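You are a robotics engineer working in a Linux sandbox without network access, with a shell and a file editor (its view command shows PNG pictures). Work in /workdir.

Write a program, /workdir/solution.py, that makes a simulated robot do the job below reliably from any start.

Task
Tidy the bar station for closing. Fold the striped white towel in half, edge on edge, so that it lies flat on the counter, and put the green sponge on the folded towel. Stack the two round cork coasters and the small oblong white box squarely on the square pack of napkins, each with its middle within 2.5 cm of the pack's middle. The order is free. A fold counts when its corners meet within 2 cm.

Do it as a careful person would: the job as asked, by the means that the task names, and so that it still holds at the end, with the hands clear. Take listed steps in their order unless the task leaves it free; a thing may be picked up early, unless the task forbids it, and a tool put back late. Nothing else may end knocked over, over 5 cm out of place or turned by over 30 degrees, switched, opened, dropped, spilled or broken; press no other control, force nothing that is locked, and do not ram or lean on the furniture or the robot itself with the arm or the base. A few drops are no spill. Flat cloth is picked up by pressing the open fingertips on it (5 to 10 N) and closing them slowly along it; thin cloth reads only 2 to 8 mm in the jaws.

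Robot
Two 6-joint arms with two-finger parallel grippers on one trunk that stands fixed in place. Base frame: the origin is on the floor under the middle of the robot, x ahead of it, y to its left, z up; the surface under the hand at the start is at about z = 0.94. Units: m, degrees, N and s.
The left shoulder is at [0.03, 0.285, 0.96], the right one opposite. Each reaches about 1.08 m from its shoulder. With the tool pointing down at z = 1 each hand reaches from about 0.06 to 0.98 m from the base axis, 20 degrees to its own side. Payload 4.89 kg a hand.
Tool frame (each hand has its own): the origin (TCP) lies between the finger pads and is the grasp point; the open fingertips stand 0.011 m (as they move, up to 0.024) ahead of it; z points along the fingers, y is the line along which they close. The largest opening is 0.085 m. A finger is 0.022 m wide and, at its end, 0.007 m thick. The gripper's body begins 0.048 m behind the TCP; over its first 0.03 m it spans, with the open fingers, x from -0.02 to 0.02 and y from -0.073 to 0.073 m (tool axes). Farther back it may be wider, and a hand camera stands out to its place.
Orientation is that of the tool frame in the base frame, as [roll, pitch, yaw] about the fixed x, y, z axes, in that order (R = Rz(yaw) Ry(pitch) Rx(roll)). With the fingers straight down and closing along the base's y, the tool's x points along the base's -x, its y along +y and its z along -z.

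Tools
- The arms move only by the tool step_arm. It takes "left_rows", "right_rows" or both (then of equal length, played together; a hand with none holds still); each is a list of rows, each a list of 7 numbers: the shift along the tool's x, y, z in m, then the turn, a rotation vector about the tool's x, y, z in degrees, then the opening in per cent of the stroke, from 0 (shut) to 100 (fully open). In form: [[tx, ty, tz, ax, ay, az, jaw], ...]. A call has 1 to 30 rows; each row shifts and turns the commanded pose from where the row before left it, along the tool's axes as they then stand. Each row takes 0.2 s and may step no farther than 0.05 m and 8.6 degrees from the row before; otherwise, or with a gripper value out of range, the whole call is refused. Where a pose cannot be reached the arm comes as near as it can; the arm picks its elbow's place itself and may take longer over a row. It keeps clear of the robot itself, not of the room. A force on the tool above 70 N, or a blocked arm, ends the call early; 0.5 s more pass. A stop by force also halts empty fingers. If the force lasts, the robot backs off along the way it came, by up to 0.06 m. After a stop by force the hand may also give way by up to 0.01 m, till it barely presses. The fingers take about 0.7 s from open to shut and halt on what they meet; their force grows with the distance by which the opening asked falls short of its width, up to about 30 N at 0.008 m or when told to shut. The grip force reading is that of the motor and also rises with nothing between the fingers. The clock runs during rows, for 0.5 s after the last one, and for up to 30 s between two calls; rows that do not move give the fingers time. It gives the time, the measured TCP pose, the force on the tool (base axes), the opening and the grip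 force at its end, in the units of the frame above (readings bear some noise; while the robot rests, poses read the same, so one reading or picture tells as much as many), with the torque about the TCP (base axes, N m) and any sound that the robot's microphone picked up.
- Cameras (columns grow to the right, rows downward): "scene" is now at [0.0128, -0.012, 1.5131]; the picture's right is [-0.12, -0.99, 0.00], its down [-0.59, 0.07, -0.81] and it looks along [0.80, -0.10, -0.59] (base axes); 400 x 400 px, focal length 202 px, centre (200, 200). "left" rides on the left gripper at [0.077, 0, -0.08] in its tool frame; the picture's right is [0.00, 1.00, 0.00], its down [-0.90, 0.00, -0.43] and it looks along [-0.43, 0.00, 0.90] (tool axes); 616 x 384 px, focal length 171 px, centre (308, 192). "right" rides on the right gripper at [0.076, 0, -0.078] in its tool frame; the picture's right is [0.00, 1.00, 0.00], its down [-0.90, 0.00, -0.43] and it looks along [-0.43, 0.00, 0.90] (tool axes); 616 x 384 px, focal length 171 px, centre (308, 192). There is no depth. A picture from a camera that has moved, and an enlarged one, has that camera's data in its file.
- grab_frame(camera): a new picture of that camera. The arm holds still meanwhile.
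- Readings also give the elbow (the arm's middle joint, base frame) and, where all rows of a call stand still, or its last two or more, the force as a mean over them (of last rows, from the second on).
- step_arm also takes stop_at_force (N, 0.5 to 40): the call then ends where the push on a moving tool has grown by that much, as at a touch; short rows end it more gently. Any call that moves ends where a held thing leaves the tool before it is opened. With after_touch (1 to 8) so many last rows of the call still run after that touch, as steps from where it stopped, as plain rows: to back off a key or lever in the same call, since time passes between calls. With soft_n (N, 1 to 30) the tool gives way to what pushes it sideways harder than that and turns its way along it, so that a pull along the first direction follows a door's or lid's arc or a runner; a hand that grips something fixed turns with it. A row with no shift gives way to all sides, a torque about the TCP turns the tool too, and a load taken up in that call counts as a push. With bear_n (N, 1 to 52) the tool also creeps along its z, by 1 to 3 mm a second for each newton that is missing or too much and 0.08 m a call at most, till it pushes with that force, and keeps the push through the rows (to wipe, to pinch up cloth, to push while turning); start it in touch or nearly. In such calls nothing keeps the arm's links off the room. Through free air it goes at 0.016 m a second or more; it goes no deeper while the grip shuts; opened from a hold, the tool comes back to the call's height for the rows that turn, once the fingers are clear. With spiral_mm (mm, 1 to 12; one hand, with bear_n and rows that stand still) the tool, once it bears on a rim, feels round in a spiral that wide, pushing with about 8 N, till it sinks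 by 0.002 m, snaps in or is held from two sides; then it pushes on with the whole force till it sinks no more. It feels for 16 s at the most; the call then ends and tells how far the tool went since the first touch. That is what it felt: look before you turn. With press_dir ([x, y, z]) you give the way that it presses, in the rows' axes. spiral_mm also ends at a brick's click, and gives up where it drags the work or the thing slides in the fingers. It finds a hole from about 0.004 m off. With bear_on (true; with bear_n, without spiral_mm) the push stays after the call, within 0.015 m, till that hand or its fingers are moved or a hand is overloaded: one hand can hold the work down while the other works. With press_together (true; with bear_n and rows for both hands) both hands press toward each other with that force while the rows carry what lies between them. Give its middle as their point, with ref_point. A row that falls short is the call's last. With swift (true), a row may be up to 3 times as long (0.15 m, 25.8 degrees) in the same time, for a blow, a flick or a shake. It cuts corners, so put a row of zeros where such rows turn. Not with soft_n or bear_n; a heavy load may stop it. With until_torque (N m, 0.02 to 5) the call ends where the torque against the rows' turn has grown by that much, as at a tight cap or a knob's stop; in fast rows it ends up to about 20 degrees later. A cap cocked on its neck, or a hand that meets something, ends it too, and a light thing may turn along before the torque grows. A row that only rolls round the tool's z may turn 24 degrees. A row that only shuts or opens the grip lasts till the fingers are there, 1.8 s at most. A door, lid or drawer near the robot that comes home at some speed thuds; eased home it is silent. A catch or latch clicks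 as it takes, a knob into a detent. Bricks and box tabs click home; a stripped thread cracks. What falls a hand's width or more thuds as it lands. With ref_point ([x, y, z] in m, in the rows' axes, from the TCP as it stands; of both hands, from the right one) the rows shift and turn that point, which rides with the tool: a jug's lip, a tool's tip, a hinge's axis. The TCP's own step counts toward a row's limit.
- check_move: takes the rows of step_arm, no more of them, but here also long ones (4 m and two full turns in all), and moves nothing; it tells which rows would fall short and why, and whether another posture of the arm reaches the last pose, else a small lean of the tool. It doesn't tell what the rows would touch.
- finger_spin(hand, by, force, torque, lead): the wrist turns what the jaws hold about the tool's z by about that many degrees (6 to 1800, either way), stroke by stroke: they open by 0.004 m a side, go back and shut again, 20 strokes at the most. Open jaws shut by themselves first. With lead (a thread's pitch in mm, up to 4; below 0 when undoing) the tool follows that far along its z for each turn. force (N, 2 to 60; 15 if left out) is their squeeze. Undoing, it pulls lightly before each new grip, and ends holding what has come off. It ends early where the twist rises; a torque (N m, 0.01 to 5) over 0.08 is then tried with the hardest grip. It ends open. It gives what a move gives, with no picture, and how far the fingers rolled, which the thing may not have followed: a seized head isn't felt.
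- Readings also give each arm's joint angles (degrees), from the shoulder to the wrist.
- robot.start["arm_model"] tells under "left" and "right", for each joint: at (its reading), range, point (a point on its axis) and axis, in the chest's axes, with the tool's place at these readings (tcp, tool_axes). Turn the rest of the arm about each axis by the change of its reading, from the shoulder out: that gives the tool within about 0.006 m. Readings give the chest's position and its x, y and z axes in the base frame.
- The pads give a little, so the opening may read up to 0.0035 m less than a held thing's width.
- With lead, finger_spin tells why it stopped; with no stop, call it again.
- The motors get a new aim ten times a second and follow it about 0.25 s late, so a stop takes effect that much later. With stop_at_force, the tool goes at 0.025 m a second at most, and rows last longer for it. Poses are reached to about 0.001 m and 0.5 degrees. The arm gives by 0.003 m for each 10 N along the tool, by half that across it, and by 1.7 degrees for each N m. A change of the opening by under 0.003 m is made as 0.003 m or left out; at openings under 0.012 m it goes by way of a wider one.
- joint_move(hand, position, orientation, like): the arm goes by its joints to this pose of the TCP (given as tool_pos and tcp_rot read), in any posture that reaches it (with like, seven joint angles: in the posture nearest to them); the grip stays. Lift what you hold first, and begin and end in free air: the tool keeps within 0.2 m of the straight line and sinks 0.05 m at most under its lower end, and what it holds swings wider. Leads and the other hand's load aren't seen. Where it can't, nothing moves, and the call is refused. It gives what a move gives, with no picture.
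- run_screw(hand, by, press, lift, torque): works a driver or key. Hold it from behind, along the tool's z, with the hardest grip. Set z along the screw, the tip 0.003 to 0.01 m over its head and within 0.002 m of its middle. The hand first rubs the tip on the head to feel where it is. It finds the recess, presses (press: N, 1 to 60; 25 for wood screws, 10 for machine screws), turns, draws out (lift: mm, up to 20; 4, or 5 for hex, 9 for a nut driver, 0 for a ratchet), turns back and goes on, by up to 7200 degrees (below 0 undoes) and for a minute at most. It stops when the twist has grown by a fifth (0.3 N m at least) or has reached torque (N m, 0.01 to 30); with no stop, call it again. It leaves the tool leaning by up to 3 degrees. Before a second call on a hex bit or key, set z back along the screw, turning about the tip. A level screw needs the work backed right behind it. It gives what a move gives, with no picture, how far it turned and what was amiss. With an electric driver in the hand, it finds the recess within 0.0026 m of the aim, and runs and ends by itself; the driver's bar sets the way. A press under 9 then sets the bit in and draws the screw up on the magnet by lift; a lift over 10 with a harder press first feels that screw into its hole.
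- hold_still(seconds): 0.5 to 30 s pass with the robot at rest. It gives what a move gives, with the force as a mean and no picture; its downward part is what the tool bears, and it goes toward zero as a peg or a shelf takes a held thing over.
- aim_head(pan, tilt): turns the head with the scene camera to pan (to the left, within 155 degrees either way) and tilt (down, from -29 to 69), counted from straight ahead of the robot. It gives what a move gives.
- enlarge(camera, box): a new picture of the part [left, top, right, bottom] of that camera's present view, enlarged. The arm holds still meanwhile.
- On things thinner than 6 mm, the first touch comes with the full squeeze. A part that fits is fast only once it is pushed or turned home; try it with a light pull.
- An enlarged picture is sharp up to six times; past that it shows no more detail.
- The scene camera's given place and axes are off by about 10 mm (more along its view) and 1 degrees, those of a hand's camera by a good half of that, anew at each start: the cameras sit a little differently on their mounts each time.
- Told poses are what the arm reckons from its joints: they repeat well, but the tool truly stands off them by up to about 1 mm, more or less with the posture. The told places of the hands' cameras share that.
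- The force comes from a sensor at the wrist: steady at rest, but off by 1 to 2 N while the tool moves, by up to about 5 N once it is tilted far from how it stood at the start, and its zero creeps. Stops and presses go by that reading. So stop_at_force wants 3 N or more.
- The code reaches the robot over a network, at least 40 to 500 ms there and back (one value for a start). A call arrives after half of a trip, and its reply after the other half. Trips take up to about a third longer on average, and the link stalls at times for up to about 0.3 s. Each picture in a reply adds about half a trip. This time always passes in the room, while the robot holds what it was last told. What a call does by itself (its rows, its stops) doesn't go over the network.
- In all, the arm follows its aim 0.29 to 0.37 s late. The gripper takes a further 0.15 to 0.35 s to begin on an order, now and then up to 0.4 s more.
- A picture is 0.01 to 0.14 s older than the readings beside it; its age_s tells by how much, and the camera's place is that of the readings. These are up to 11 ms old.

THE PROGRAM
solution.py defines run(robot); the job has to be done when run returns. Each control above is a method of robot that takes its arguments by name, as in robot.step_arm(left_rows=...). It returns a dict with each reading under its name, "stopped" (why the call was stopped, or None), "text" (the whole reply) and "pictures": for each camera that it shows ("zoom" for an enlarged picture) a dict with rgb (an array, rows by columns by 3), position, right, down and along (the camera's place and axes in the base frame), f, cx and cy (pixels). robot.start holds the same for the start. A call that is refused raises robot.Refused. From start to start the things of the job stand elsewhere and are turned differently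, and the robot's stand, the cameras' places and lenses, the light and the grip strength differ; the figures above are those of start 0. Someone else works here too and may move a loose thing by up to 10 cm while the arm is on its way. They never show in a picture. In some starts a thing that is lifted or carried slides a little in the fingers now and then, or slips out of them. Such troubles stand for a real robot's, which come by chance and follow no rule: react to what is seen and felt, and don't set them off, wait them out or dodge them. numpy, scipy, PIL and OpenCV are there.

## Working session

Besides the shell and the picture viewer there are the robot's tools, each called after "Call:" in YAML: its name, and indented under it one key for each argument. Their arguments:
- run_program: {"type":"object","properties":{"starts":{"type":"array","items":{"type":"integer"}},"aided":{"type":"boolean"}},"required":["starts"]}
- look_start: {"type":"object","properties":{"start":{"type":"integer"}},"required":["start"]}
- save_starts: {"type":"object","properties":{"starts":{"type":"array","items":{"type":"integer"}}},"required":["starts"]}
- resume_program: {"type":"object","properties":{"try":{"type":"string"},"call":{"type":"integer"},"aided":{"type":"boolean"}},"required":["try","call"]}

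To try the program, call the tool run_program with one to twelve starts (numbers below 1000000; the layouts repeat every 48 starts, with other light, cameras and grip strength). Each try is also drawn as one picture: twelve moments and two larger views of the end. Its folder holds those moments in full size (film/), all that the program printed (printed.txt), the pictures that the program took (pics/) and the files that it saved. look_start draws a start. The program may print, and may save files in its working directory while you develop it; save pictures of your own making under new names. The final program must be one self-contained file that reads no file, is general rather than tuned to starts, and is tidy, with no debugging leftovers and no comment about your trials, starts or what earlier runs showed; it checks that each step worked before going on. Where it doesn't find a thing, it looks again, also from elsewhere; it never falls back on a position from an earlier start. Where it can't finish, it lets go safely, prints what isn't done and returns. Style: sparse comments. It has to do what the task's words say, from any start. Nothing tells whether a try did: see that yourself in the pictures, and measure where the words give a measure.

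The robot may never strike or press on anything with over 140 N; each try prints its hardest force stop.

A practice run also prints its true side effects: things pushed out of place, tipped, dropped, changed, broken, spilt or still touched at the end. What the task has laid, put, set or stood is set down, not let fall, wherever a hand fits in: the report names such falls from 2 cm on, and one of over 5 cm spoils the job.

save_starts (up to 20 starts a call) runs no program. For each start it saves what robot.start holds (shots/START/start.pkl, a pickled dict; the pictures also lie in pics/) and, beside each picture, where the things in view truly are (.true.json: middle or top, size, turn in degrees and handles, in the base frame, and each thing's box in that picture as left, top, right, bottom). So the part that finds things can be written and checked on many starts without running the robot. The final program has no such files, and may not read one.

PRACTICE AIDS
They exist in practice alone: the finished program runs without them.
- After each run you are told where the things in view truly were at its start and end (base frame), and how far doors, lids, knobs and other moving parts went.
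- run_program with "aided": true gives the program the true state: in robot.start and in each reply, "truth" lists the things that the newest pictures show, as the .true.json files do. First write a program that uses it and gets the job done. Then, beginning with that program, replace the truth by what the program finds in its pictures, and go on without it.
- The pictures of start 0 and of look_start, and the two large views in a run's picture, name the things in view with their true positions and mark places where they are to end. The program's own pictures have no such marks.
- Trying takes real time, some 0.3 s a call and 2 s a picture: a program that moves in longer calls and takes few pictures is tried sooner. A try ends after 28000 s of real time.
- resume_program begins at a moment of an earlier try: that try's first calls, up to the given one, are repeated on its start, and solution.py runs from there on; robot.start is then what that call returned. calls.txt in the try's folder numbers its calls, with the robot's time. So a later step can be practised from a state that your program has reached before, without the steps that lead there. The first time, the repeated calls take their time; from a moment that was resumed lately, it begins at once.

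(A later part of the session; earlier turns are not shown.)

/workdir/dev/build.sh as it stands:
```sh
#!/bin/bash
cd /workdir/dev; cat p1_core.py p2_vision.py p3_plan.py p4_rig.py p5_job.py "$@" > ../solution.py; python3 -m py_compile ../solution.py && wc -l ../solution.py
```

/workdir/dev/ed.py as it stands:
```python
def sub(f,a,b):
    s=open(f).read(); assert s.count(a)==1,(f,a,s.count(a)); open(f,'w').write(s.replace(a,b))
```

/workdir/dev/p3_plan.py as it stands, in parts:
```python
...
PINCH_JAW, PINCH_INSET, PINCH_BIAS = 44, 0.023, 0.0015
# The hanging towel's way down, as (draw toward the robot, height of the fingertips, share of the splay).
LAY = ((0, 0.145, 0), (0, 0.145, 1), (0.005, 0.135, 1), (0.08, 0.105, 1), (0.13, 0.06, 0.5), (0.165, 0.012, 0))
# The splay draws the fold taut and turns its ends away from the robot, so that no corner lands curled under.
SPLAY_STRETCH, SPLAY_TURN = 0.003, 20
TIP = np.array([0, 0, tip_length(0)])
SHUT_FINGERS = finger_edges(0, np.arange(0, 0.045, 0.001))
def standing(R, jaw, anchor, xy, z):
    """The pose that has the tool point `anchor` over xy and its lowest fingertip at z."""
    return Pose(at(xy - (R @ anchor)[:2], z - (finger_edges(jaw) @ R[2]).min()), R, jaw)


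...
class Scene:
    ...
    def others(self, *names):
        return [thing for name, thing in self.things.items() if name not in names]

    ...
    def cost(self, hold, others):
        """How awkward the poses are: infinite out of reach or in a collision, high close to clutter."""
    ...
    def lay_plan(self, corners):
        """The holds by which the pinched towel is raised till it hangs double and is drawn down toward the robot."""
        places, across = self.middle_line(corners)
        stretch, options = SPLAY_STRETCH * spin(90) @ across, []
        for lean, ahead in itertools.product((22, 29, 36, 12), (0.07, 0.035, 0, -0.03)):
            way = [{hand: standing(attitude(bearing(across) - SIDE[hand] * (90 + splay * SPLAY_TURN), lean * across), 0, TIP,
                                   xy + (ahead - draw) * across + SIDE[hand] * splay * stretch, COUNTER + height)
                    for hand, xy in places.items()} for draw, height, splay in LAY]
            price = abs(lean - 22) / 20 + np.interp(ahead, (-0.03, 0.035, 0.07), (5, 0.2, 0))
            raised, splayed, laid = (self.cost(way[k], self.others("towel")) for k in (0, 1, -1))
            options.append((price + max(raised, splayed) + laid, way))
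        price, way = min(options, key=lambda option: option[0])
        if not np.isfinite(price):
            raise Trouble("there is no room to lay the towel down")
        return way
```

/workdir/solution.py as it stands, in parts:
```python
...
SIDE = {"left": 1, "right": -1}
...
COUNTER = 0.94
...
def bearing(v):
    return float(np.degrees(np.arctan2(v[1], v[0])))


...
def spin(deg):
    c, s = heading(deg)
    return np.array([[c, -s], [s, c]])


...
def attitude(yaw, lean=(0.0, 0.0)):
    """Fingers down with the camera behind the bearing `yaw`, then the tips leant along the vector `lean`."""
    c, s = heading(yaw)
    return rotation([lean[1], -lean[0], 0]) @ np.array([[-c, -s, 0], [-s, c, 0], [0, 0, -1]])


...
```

Call:
resume_program:
  try: "034_start51"
  call: 25
  aided: true

```text
start 51: the program ran to its end; ended at 77 s after 13 calls; force stops 0; side effects: none; picture: runs/077_start51/film.png
truly, at the start (base frame, m): bar towel middle [0.544, 0.131, 0.941], its own corners [[0.69, -0.027, 0.941], [0.692, 0.275, 0.941], [0.408, 0.283, 0.941], [0.406, -0.018, 0.943]], 100% lying open; mixing counter top [0.76, -0.7, 0.94], turned 90.0 degrees; coaster middle [0.594, -0.196, 0.943], turned -92.0 degrees; napkin pack middle [0.731, -0.099, 0.96], turned 138.0 degrees; coaster middle [0.542, -0.389, 0.943], turned 117.0 degrees; cocktail pick box middle [1.012, -0.031, 0.955], turned 90.0 degrees; sponge middle [0.78, 0.108, 0.956]; rinser plate middle [0.695, -0.388, 0.963], slid to -0.0 (shut 0.0, open 0.006); ice block middle [0.64, -0.608, 1.01], turned 85.0 degrees
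truly, at the end (base frame, m): bar towel middle [0.509, 0.132, 0.942], its own corners [[0.572, -0.027, 0.942], [0.58, 0.275, 0.943], [0.577, 0.284, 0.941], [0.579, -0.018, 0.941]], 54% lying open; coaster middle [0.594, -0.196, 0.943], turned -92.0 degrees; napkin pack middle [0.731, -0.099, 0.96], turned 138.0 degrees; coaster middle [0.542, -0.389, 0.943], turned 117.0 degrees; cocktail pick box middle [1.012, -0.031, 0.955], turned 90.0 degrees; sponge middle [0.78, 0.108, 0.956]
truly, parts that move: rinser plate slides from 0 (shut) to 6 (open) mm: -0 at the start, -0 to -0 on the way, -0 at the end
start l c1(+0.4,-2.0,2.5) c2(-1.0,-2.8,2.3) d1.7 w2.4 r c0(+0.2,-2.9,2.5) c3(-2.7,-2.0,1.8) d3.1 w2.4 
top l c1(+1.5,-1.7,2.6) c2(-0.1,-2.7,2.5) d1.9 w2.4 r c0(+0.3,-2.6,2.5) c3(-0.9,-1.7,1.6) d1.8 w2.4 
down l c1(+11.9,-1.9,0.3) c2(+11.5,-2.9,0.1) d1.1 w2.4 r c0(+12.2,-2.4,0.2) c3(+12.7,-1.5,0.1) d1.1 w2.4 
end l c1(+11.9,-7.3,0.3) c2(+11.5,-8.2,0.1) d1.0 w0.0 r c0(+12.1,-8.4,0.2) c3(+12.8,-7.4,0.1) d1.1 w0.0
```

```bash
cd /workdir/dev; python3 - <<'EOF'
from ed import sub
sub('p3_plan.py','''# The hanging towel's way down, as (draw toward the robot, height of the fingertips, share of the splay).
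LAY = ((0, 0.145, 0), (0, 0.145, 1), (0.005, 0.135, 1), (0.08, 0.105, 1), (0.13, 0.06, 0.5), (0.165, 0.012, 0))
# The splay draws the fold taut and turns its ends away from the robot, so that no corner lands curled under.
SPLAY_STRETCH, SPLAY_TURN = 0.003, 20
''','''# The hanging towel's way down, as (draw toward the robot, height of the fingertips, outward pull of each hand).
# The pull keeps the fold taut, so that no corner flares and lands curled under.
LAY = ((0, 0.145, 0), (0, 0.145, 0.004), (0.005, 0.135, 0.004), (0.08, 0.105, 0.004), (0.13, 0.06, 0.003), (0.165, 0.012, 0.002))
''')
sub('p3_plan.py','''        stretch, options = SPLAY_STRETCH * spin(90) @ across, []
        for lean, ahead in itertools.product((22, 29, 36, 12), (0.07, 0.035, 0, -0.03)):
            way = [{hand: standing(attitude(bearing(across) - SIDE[hand] * (90 + splay * SPLAY_TURN), lean * across), 0, TIP,
                                   xy + (ahead - draw) * across + SIDE[hand] * splay * stretch, COUNTER + height)
                    for hand, xy in places.items()} for draw, height, splay in LAY]
            price = abs(lean - 22) / 20 + np.interp(ahead, (-0.03, 0.035, 0.07), (5, 0.2, 0))
            raised, splayed, laid = (self.cost(way[k], self.others("towel")) for k in (0, 1, -1))
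            options.append((price + max(raised, splayed) + laid, way))
''','''        line, options = spin(90) @ across, []
        for lean, ahead in itertools.product((22, 29, 36, 12), (0.07, 0.035, 0, -0.03)):
            way = [{hand: standing(attitude(bearing(across) - SIDE[hand] * 90, lean * across), 0, TIP,
                                   xy + (ahead - draw) * across + SIDE[hand] * pull * line, COUNTER + height)
                    for hand, xy in places.items()} for draw, height, pull in LAY]
            price = abs(lean - 22) / 20 + np.interp(ahead, (-0.03, 0.035, 0.07), (5, 0.2, 0))
            options.append((price + sum(self.cost(way[k], self.others("towel")) for k in (0, -1)), way))
''')
EOF
./build.sh; cp ../solution.py old/final_g.py; diff old/final_e.py old/final_g.py
```

```text
1480 ../solution.py
257c257
<         """Take the commonest colour of the counter as neutral."""
---
>         """Take the commonest colour of the counter as neutral; it is sought from the cool side, away from the towel's."""
260,262c260,262
<         plain = (grey > np.median(grey)) & (rgb.max(axis=1) < 240) & (np.ptp(rgb, axis=1) < 0.3 * grey)
<         colours = rgb[plain] / grey[plain, None]
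<         tint = np.median(colours, axis=0)
---
>         lit = (grey > np.median(grey)) & (rgb.max(axis=1) < 240)
>         colours = rgb[lit] / grey[lit, None]
>         tint = np.median(colours[colours[:, 2] >= np.quantile(colours[:, 2], 0.4)], axis=0)
529,530c529,531
< # The hanging towel's way down, as (draw toward the robot, height of the fingertips).
< LAY = ((0, 0.145), (0.005, 0.135), (0.08, 0.105), (0.13, 0.06), (0.165, 0.012))
---
> # The hanging towel's way down, as (draw toward the robot, height of the fingertips, outward pull of each hand).
> # The pull keeps the fold taut, so that no corner flares and lands curled under.
> LAY = ((0, 0.145, 0), (0, 0.145, 0.004), (0.005, 0.135, 0.004), (0.08, 0.105, 0.004), (0.13, 0.06, 0.003), (0.165, 0.012, 0.002))
839c840
<         options = []
---
>         line, options = spin(90) @ across, []
842,843c843,844
<                                    xy + (ahead - draw) * across, COUNTER + height) for hand, xy in places.items()}
<                    for draw, height in LAY]
---
>                                    xy + (ahead - draw) * across + SIDE[hand] * pull * line, COUNTER + height)
>                     for hand, xy in places.items()} for draw, height, pull in LAY]
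1138a1140,1142
>     def towel_lies_at(self, corners):
>         return np.linalg.norm(corners[:, None] - self.corners, axis=-1).min(axis=1).max() < 0.012
> 
1143,1145c1147,1148
<         if self.see_towel(self.rig.look(), self.things["towel"]):
<             if np.linalg.norm(before[:, None] - self.corners, axis=-1).min(axis=1).max() < 0.012:
<                 return True
---
>         if self.see_towel(self.rig.look(), self.things["towel"]) and self.towel_lies_at(before):
>             return True
1147c1150,1152
<         return False
---
>         if self.towel_lies_at(before):
>             self.rig.travel(above(hold))
>         return self.towel_lies_at(before)
1160a1166
>                 self.whole_towel *= max(self.towel_share(), 1)
1206,1208c1212,1215
<         self.draw(way[0])
<         self.check_pinch()
<         self.draw(*way[1:])
---
>         for hold in way[:2]:
>             self.draw(hold)
>             self.check_pinch()
>         self.draw(*way[2:])
```

Call:
run_program:
  starts: [279,288,289,290,291,292,293,294,295,296,297,298]

```text
start 279: the program ran to its end; ended at 363 s after 152 calls; force stops 0; side effects: none; picture: runs/078_start279/film.png
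truly, at the start (base frame, m): bar towel middle [0.956, -0.131, 0.941], its own corners [[0.81, 0.027, 0.941], [0.808, -0.275, 0.941], [1.092, -0.283, 0.941], [1.094, 0.018, 0.943]], 100% lying open; mixing counter top [0.74, 0.7, 0.94], turned -90.0 degrees; coaster middle [0.901, 0.165, 0.943], turned 3.0 degrees; napkin pack middle [0.718, 0.151, 0.96], turned -111.0 degrees; coaster middle [1.06, 0.327, 0.943], turned 112.0 degrees; cocktail pick box middle [0.424, 0.021, 0.955], turned -90.0 degrees; sponge middle [0.56, 0.006, 0.956]; rinser plate middle [0.805, 0.388, 0.963], slid to -0.0 (shut 0.0, open 0.006); small shaker tin middle [0.725, 0.625, 1.183], turned -90.0 degrees; shaker tin middle [0.725, 0.625, 1.05], turned -90.0 degrees; ice block middle [0.86, 0.608, 1.01], turned -95.0 degrees; drip grate top [0.718, 0.715, 0.962], turned -90.0 degrees; double rocks glass middle [0.7, 0.79, 1.014], turned -90.0 degrees
truly, at the end (base frame, m): bar towel middle [0.785, -0.09, 0.942], its own corners [[0.867, 0.059, 0.941], [0.846, -0.242, 0.941], [0.849, -0.239, 0.943], [0.854, 0.063, 0.945]], 52% lying open; coaster middle [0.717, 0.151, 0.983], turned 4.0 degrees; napkin pack middle [0.718, 0.15, 0.96], turned -111.0 degrees; coaster middle [0.716, 0.153, 0.989], turned 112.0 degrees; cocktail pick box middle [0.716, 0.155, 1.007], turned -110.0 degrees; sponge middle [0.786, -0.087, 0.958]; small shaker tin middle [0.725, 0.625, 1.183], turned -90.0 degrees
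truly, parts that move: rinser plate slides from 0 (shut) to 6 (open) mm: -0 at the start, -0 to -0 on the way, -0 at the end

start 288: the program ran to its end; ended at 320 s after 162 calls; force stops 0; side effects: none; picture: runs/078_start288/film.png
truly, at the start (base frame, m): bar towel middle [0.956, -0.131, 0.941], its own corners [[0.81, 0.026, 0.941], [0.808, -0.275, 0.941], [1.092, -0.283, 0.941], [1.094, 0.018, 0.943]], 100% lying open; mixing counter top [0.74, 0.7, 0.94], turned -90.0 degrees; coaster middle [1.065, 0.153, 0.943], turned 76.0 degrees; napkin pack middle [0.558, 0.174, 0.96], turned -180.0 degrees; coaster middle [1.055, 0.328, 0.943], turned -45.0 degrees; cocktail pick box middle [0.57, 0.008, 0.955], turned -90.0 degrees; sponge middle [0.449, -0.214, 0.956]; small shaker tin middle [0.725, 0.625, 1.183], turned -90.0 degrees; rinser plate middle [0.805, 0.388, 0.963], slid to -0.0 (shut 0.0, open 0.006)
truly, at the end (base frame, m): bar towel middle [0.797, -0.064, 0.942], its own corners [[0.877, 0.087, 0.941], [0.864, -0.215, 0.941], [0.858, -0.214, 0.943], [0.864, 0.087, 0.945]], 52% lying open; coaster middle [0.555, 0.173, 0.983], turned 84.0 degrees; napkin pack middle [0.558, 0.173, 0.96], turned -180.0 degrees; coaster middle [0.557, 0.173, 0.989], turned -50.0 degrees; cocktail pick box middle [0.559, 0.175, 1.007], turned -90.0 degrees; sponge middle [0.798, -0.062, 0.958]; small shaker tin middle [0.725, 0.625, 1.183], turned -90.0 degrees
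truly, parts that move: rinser plate slides from 0 (shut) to 6 (open) mm: -0 at the start, -0 to -0 on the way, -0 at the end

start 289: the program ran to its end; ended at 222 s after 120 calls; force stops 0; side effects: none; picture: runs/078_start289/film.png
truly, at the start (base frame, m): bar towel middle [0.594, 0.231, 0.941], its own corners [[0.74, 0.073, 0.941], [0.742, 0.375, 0.941], [0.458, 0.383, 0.941], [0.456, 0.082, 0.943]], 100% lying open; coaster middle [0.489, -0.07, 0.943], turned 16.0 degrees; napkin pack middle [0.867, -0.147, 0.96], turned 131.0 degrees; coaster middle [0.568, -0.216, 0.943], turned -56.0 degrees; cocktail pick box middle [0.833, 0.128, 0.955], turned 90.0 degrees; sponge middle [0.952, 0.298, 0.956]
truly, at the end (base frame, m): bar towel middle [0.551, 0.233, 0.943], its own corners [[0.614, 0.073, 0.942], [0.634, 0.374, 0.941], [0.622, 0.379, 0.941], [0.6, 0.078, 0.941]], 49% lying open; coaster middle [0.866, -0.146, 0.989], turned 4.0 degrees; napkin pack middle [0.867, -0.147, 0.96], turned 131.0 degrees; coaster middle [0.866, -0.147, 0.983], turned -46.0 degrees; cocktail pick box middle [0.867, -0.148, 1.007], turned 41.0 degrees; sponge middle [0.554, 0.232, 0.958]; ice block middle [0.69, -0.508, 1.01], turned 85.0 degrees; cutting board middle [0.629, -0.584, 0.96], turned 92.0 degrees
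truly, parts that move: rinser plate slides from 0 (shut) to 6 (open) mm: -0 at the start, -0 to -0 on the way, -0 at the end

start 290: the program ran to its end; ended at 274 s after 134 calls; force stops 0; side effects: none; picture: runs/078_start290/film.png
truly, at the start (base frame, m): bar towel middle [0.544, 0.231, 0.941], its own corners [[0.69, 0.073, 0.941], [0.692, 0.375, 0.941], [0.408, 0.383, 0.941], [0.406, 0.082, 0.943]], 100% lying open; coaster middle [0.462, 0.007, 0.943], turned 69.0 degrees; napkin pack middle [0.92, 0.036, 0.96], turned 97.0 degrees; coaster middle [0.531, -0.155, 0.943], turned 85.0 degrees; cocktail pick box middle [0.807, 0.155, 0.955], turned 90.0 degrees; sponge middle [0.949, 0.305, 0.956]
truly, at the end (base frame, m): bar towel middle [0.502, 0.234, 0.942], its own corners [[0.568, 0.075, 0.943], [0.58, 0.377, 0.943], [0.572, 0.381, 0.941], [0.561, 0.08, 0.941]], 50% lying open; coaster middle [0.919, 0.034, 0.989], turned 16.0 degrees; napkin pack middle [0.92, 0.036, 0.96], turned 97.0 degrees; coaster middle [0.919, 0.033, 0.983], turned 64.0 degrees; cocktail pick box middle [0.919, 0.034, 1.007], turned 97.0 degrees; sponge middle [0.505, 0.237, 0.958]; ice block middle [0.64, -0.508, 1.01], turned 85.0 degrees; cutting board middle [0.579, -0.584, 0.96], turned 92.0 degrees; rinser plate middle [0.695, -0.288, 0.963], slid to -0.0 (shut 0.0, open 0.006); small shaker tin middle [0.775, -0.525, 1.183], turned 90.0 degrees
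truly, parts that move: rinser plate slides from 0 (shut) to 6 (open) mm: -0 at the start, -0 to -0 on the way, -0 at the end
Trouble: the fingers met something on their way down

start 291: the program ran to its end; ended at 252 s after 123 calls; force stops 0; side effects: none; picture: runs/078_start291/film.png
truly, at the start (base frame, m): bar towel middle [0.544, 0.131, 0.941], its own corners [[0.69, -0.027, 0.941], [0.692, 0.275, 0.941], [0.408, 0.283, 0.941], [0.406, -0.018, 0.943]], 100% lying open; mixing counter top [0.76, -0.7, 0.94], turned 90.0 degrees; coaster middle [0.594, -0.196, 0.943], turned -92.0 degrees; napkin pack middle [0.731, -0.099, 0.96], turned 138.0 degrees; coaster middle [0.542, -0.389, 0.943], turned 117.0 degrees; cocktail pick box middle [1.012, -0.031, 0.955], turned 90.0 degrees; sponge middle [0.78, 0.108, 0.956]; rinser plate middle [0.695, -0.388, 0.963], slid to -0.0 (shut 0.0, open 0.006); ice block middle [0.64, -0.608, 1.01], turned 85.0 degrees; small shaker tin middle [0.775, -0.625, 1.183], turned 90.0 degrees; shaker tin middle [0.775, -0.625, 1.05], turned 90.0 degrees; cutting board middle [0.579, -0.684, 0.96], turned 92.0 degrees
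truly, at the end (base frame, m): bar towel middle [0.511, 0.128, 0.942], its own corners [[0.575, -0.028, 0.943], [0.578, 0.274, 0.943], [0.585, 0.277, 0.941], [0.581, -0.025, 0.941]], 54% lying open; coaster middle [0.731, -0.102, 0.983], turned -82.0 degrees; napkin pack middle [0.731, -0.099, 0.96], turned 138.0 degrees; coaster middle [0.732, -0.102, 0.989], turned 117.0 degrees; cocktail pick box middle [0.731, -0.104, 1.007], turned 137.0 degrees; sponge middle [0.516, 0.127, 0.958]; ice block middle [0.64, -0.608, 1.01], turned 85.0 degrees; rinser plate middle [0.695, -0.388, 0.963], slid to -0.0 (shut 0.0, open 0.006); cutting board middle [0.579, -0.684, 0.96], turned 92.0 degrees
truly, parts that move: rinser plate slides from 0 (shut) to 6 (open) mm: -0 at the start, -0 to -0 on the way, -0 at the end

start 292: the program ran to its end; ended at 258 s after 123 calls; force stops 0; side effects: none; picture: runs/078_start292/film.png
truly, at the start (base frame, m): bar towel middle [0.544, 0.181, 0.941], its own corners [[0.69, 0.023, 0.941], [0.692, 0.325, 0.941], [0.408, 0.333, 0.941], [0.406, 0.032, 0.943]], 100% lying open; coaster middle [0.576, -0.159, 0.943], turned 167.0 degrees; napkin pack middle [0.906, -0.043, 0.96], turned 166.0 degrees; coaster middle [0.527, -0.321, 0.943], turned -154.0 degrees; cocktail pick box middle [0.782, 0.014, 0.955], turned 90.0 degrees; sponge middle [0.89, 0.263, 0.956]; rinser plate middle [0.695, -0.338, 0.963], slid to -0.0 (shut 0.0, open 0.006)
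truly, at the end (base frame, m): bar towel middle [0.504, 0.183, 0.942], its own corners [[0.571, 0.025, 0.943], [0.579, 0.327, 0.943], [0.574, 0.329, 0.941], [0.565, 0.03, 0.941]], 50% lying open; coaster middle [0.906, -0.043, 0.983], turned 168.0 degrees; napkin pack middle [0.906, -0.043, 0.96], turned 165.0 degrees; coaster middle [0.906, -0.043, 0.989], turned -155.0 degrees; cocktail pick box middle [0.907, -0.042, 1.007], turned 75.0 degrees; sponge middle [0.508, 0.183, 0.958]; ice block middle [0.64, -0.558, 1.01], turned 85.0 degrees; cutting board middle [0.579, -0.634, 0.96], turned 92.0 degrees; rinser plate middle [0.695, -0.338, 0.963], slid to -0.0 (shut 0.0, open 0.006)
truly, parts that move: rinser plate slides from 0 (shut) to 6 (open) mm: -0 at the start, -0 to -0 on the way, -0 at the end

start 293: the program ran to its end; ended at 251 s after 126 calls; force stops 0; side effects: none; picture: runs/078_start293/film.png
truly, at the start (base frame, m): bar towel middle [0.544, 0.231, 0.941], its own corners [[0.69, 0.073, 0.941], [0.692, 0.375, 0.941], [0.408, 0.383, 0.941], [0.406, 0.082, 0.943]], 100% lying open; coaster middle [0.442, -0.037, 0.943], turned 159.0 degrees; napkin pack middle [0.738, -0.127, 0.96], turned -166.0 degrees; coaster middle [0.542, -0.199, 0.943], turned 67.0 degrees; cocktail pick box middle [1.021, -0.06, 0.955], turned 90.0 degrees; sponge middle [0.99, 0.157, 0.956]; rinser plate middle [0.695, -0.288, 0.963], slid to -0.0 (shut 0.0, open 0.006)
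truly, at the end (base frame, m): bar towel middle [0.505, 0.235, 0.942], its own corners [[0.573, 0.078, 0.943], [0.576, 0.38, 0.943], [0.572, 0.384, 0.941], [0.571, 0.082, 0.941]], 51% lying open; napkin pack middle [0.738, -0.127, 0.96], turned -166.0 degrees; cocktail pick box middle [0.739, -0.125, 1.007], turned 104.0 degrees; sponge middle [0.507, 0.234, 0.958]; ice block middle [0.64, -0.508, 1.01], turned 85.0 degrees; cutting board middle [0.579, -0.584, 0.96], turned 92.0 degrees; rinser plate middle [0.695, -0.288, 0.963], slid to -0.0 (shut 0.0, open 0.006); small shaker tin middle [0.775, -0.525, 1.183], turned 90.0 degrees
truly, parts that move: rinser plate slides from 0 (shut) to 6 (open) mm: -0 at the start, -0 to -0 on the way, -0 at the end

start 294: the program ran to its end; ended at 234 s after 123 calls; force stops 0; side effects: none; picture: runs/078_start294/film.png
truly, at the start (base frame, m): bar towel middle [0.594, 0.231, 0.941], its own corners [[0.74, 0.073, 0.941], [0.742, 0.375, 0.941], [0.458, 0.383, 0.941], [0.456, 0.082, 0.943]], 100% lying open; coaster middle [0.506, -0.147, 0.943], turned 108.0 degrees; napkin pack middle [0.864, 0.106, 0.96], turned -106.0 degrees; coaster middle [0.598, -0.309, 0.943], turned 142.0 degrees; cocktail pick box middle [0.975, 0.006, 0.955], turned 90.0 degrees; sponge middle [0.933, 0.3, 0.956]; rinser plate middle [0.745, -0.288, 0.963], slid to -0.0 (shut 0.0, open 0.006); ice block middle [0.69, -0.508, 1.01], turned 85.0 degrees; cutting board middle [0.629, -0.584, 0.96], turned 92.0 degrees; small shaker tin middle [0.825, -0.525, 1.183], turned 90.0 degrees
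truly, at the end (base frame, m): bar towel middle [0.551, 0.232, 0.942], its own corners [[0.619, 0.076, 0.943], [0.622, 0.377, 0.943], [0.622, 0.379, 0.941], [0.614, 0.078, 0.941]], 51% lying open; coaster middle [0.864, 0.104, 0.983], turned 96.0 degrees; napkin pack middle [0.864, 0.106, 0.96], turned -106.0 degrees; coaster middle [0.862, 0.105, 0.989], turned 150.0 degrees; cocktail pick box middle [0.862, 0.106, 1.007], turned 75.0 degrees; sponge middle [0.554, 0.233, 0.958]; ice block middle [0.69, -0.508, 1.01], turned 85.0 degrees; cutting board middle [0.629, -0.584, 0.96], turned 92.0 degrees
truly, parts that move: rinser plate slides from 0 (shut) to 6 (open) mm: -0 at the start, -0 to -0 on the way, -0 at the end

start 295: the program ran to its end; ended at 245 s after 123 calls; force stops 0; side effects: none; picture: runs/078_start295/film.png
truly, at the start (base frame, m): bar towel middle [0.544, 0.181, 0.941], its own corners [[0.69, 0.023, 0.941], [0.692, 0.325, 0.941], [0.408, 0.333, 0.941], [0.406, 0.032, 0.943]], 100% lying open; coaster middle [0.451, -0.095, 0.943], turned -73.0 degrees; napkin pack middle [0.605, -0.051, 0.96], turned 14.0 degrees; coaster middle [0.493, -0.275, 0.943], turned 129.0 degrees; cocktail pick box middle [0.921, -0.164, 0.955], turned 90.0 degrees; sponge middle [1.0, 0.097, 0.956]; rinser plate middle [0.695, -0.338, 0.963], slid to -0.0 (shut 0.0, open 0.006); ice block middle [0.64, -0.558, 1.01], turned 85.0 degrees; small shaker tin middle [0.775, -0.575, 1.183], turned 90.0 degrees
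truly, at the end (base frame, m): bar towel middle [0.503, 0.184, 0.942], its own corners [[0.569, 0.027, 0.943], [0.577, 0.328, 0.943], [0.577, 0.33, 0.941], [0.563, 0.028, 0.941]], 51% lying open; coaster middle [0.606, -0.05, 0.983], turned -73.0 degrees; napkin pack middle [0.605, -0.051, 0.96], turned 14.0 degrees; coaster middle [0.606, -0.053, 0.989], turned 130.0 degrees; cocktail pick box middle [0.605, -0.052, 1.007], turned 103.0 degrees; sponge middle [0.506, 0.19, 0.958]; ice block middle [0.64, -0.558, 1.01], turned 85.0 degrees; cutting board middle [0.579, -0.634, 0.96], turned 92.0 degrees; rinser plate middle [0.695, -0.338, 0.963], slid to -0.0 (shut 0.0, open 0.006)
truly, parts that move: rinser plate slides from 0 (shut) to 6 (open) mm: -0 at the start, -0 to -0 on the way, -0 at the end

start 296: the program ran to its end; ended at 223 s after 121 calls; force stops 0; side effects: none; picture: runs/078_start296/film.png
truly, at the start (base frame, m): bar towel middle [0.544, 0.231, 0.941], its own corners [[0.69, 0.073, 0.941], [0.692, 0.375, 0.941], [0.408, 0.383, 0.941], [0.406, 0.082, 0.943]], 100% lying open; mixing counter top [0.76, -0.6, 0.94], turned 90.0 degrees; coaster middle [0.451, -0.182, 0.943], turned 4.0 degrees; napkin pack middle [0.513, -0.023, 0.96], turned 25.0 degrees; coaster middle [0.505, -0.319, 0.943], turned -36.0 degrees; cocktail pick box middle [0.937, 0.033, 0.955], turned 90.0 degrees; sponge middle [0.865, 0.231, 0.956]; rinser plate middle [0.695, -0.288, 0.963], slid to -0.0 (shut 0.0, open 0.006); ice block middle [0.64, -0.508, 1.01], turned 85.0 degrees; small shaker tin middle [0.775, -0.525, 1.183], turned 90.0 degrees; shaker tin middle [0.775, -0.525, 1.05], turned 90.0 degrees; cutting board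 middle [0.579, -0.584, 0.96], turned 92.0 degrees
truly, at the end (base frame, m): bar towel middle [0.5, 0.232, 0.942], its own corners [[0.572, 0.076, 0.943], [0.571, 0.378, 0.943], [0.563, 0.383, 0.941], [0.568, 0.082, 0.941]], 52% lying open; coaster middle [0.513, -0.025, 0.983], turned 5.0 degrees; napkin pack middle [0.513, -0.023, 0.96], turned 24.0 degrees; coaster middle [0.512, -0.026, 0.989], turned -25.0 degrees; cocktail pick box middle [0.513, -0.026, 1.007], turned 114.0 degrees; sponge middle [0.504, 0.235, 0.958]; ice block middle [0.64, -0.508, 1.01], turned 85.0 degrees; cutting board middle [0.579, -0.584, 0.96], turned 92.0 degrees; rinser plate middle [0.695, -0.288, 0.963], slid to -0.0 (shut 0.0, open 0.006); small shaker tin middle [0.775, -0.525, 1.183], turned 90.0 degrees
truly, parts that move: rinser plate slides from 0 (shut) to 6 (open) mm: -0 at the start, -0 to -0 on the way, -0 at the end

start 297: the program ran to its end; ended at 256 s after 121 calls; force stops 0; side effects: none; picture: runs/078_start297/film.png
truly, at the start (base frame, m): bar towel middle [0.544, 0.231, 0.941], its own corners [[0.69, 0.073, 0.941], [0.692, 0.375, 0.941], [0.408, 0.383, 0.941], [0.406, 0.082, 0.943]], 100% lying open; coaster middle [0.462, -0.138, 0.943], turned -49.0 degrees; napkin pack middle [0.655, -0.015, 0.96], turned 163.0 degrees; coaster middle [0.437, -0.311, 0.943], turned 161.0 degrees; cocktail pick box middle [1.014, 0.13, 0.955], turned 90.0 degrees; sponge middle [0.878, 0.259, 0.956]; rinser plate middle [0.695, -0.288, 0.963], slid to -0.0 (shut 0.0, open 0.006)
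truly, at the end (base frame, m): bar towel middle [0.506, 0.229, 0.942], its own corners [[0.576, 0.073, 0.942], [0.578, 0.375, 0.943], [0.575, 0.377, 0.941], [0.565, 0.075, 0.941]], 50% lying open; coaster middle [0.656, -0.014, 0.983], turned -50.0 degrees; napkin pack middle [0.655, -0.015, 0.96], turned 163.0 degrees; coaster middle [0.657, -0.017, 0.989], turned 161.0 degrees; cocktail pick box middle [0.656, -0.014, 1.007], turned 73.0 degrees; sponge middle [0.509, 0.229, 0.958]; ice block middle [0.64, -0.508, 1.01], turned 85.0 degrees; cutting board middle [0.579, -0.584, 0.96], turned 92.0 degrees; rinser plate middle [0.695, -0.288, 0.963], slid to -0.0 (shut 0.0, open 0.006); small shaker tin middle [0.775, -0.525, 1.183], turned 90.0 degrees
truly, parts that move: rinser plate slides from 0 (shut) to 6 (open) mm: -0 at the start, -0 to -0 on the way, -0 at the end

start 298: the program ran to its end; ended at 418 s after 187 calls; force stops 0; side effects: none; picture: runs/078_start298/film.png
truly, at the start (base frame, m): bar towel middle [0.956, -0.131, 0.941], its own corners [[0.81, 0.026, 0.941], [0.808, -0.275, 0.941], [1.092, -0.283, 0.941], [1.094, 0.018, 0.943]], 100% lying open; mixing counter top [0.74, 0.7, 0.94], turned -90.0 degrees; coaster middle [0.843, 0.165, 0.943], turned -18.0 degrees; napkin pack middle [0.688, -0.043, 0.96], turned 73.0 degrees; coaster middle [1.015, 0.386, 0.943], turned -85.0 degrees; cocktail pick box middle [0.422, 0.024, 0.955], turned -90.0 degrees; sponge middle [0.672, -0.265, 0.956]; rinser plate middle [0.805, 0.388, 0.963], slid to -0.0 (shut 0.0, open 0.006); small shaker tin middle [0.725, 0.625, 1.183], turned -90.0 degrees; shaker tin middle [0.725, 0.625, 1.05], turned -90.0 degrees
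truly, at the end (base frame, m): bar towel middle [0.854, 0.003, 0.942], its own corners [[0.927, 0.155, 0.941], [0.914, -0.147, 0.941], [0.919, -0.149, 0.943], [0.928, 0.152, 0.944]], 53% lying open; coaster middle [0.688, -0.043, 0.983], turned -17.0 degrees; napkin pack middle [0.688, -0.043, 0.96], turned 73.0 degrees; coaster middle [0.687, -0.043, 0.989], turned -99.0 degrees; cocktail pick box middle [0.687, -0.042, 1.007], turned -107.0 degrees; sponge middle [0.859, 0.004, 0.958]; small shaker tin middle [0.725, 0.625, 1.183], turned -90.0 degrees
truly, parts that move: rinser plate slides from 0 (shut) to 6 (open) mm: -0 at the start, -0 to -0 on the way, -0 at the end
```

```bash
cd /workdir/runs/078_start293; ls pics | tail -30 | grep png | tr '\n' ' '; python3 - <<'EOF'
import glob,cv2,numpy as np
F=sorted(glob.glob('pics/*.png'),key=lambda f:int(f.split('/')[-1].split('_')[0]))[-10:]
ims=[cv2.imread(f) for f in (F[4],F[5],F[8],F[9])]
cv2.imwrite('/workdir/m1.png',np.vstack([np.hstack(ims[:2]),np.hstack(ims[2:])]))
EOF
```

```text
120_left.png 121_right.png 124_right.png 130_right.png 134_right.png 136_left.png 137_right.png 140_left.png 141_right.png 143_left.png 144_right.png 146_left.png 147_right.png 149_left.png 150_right.png 
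```

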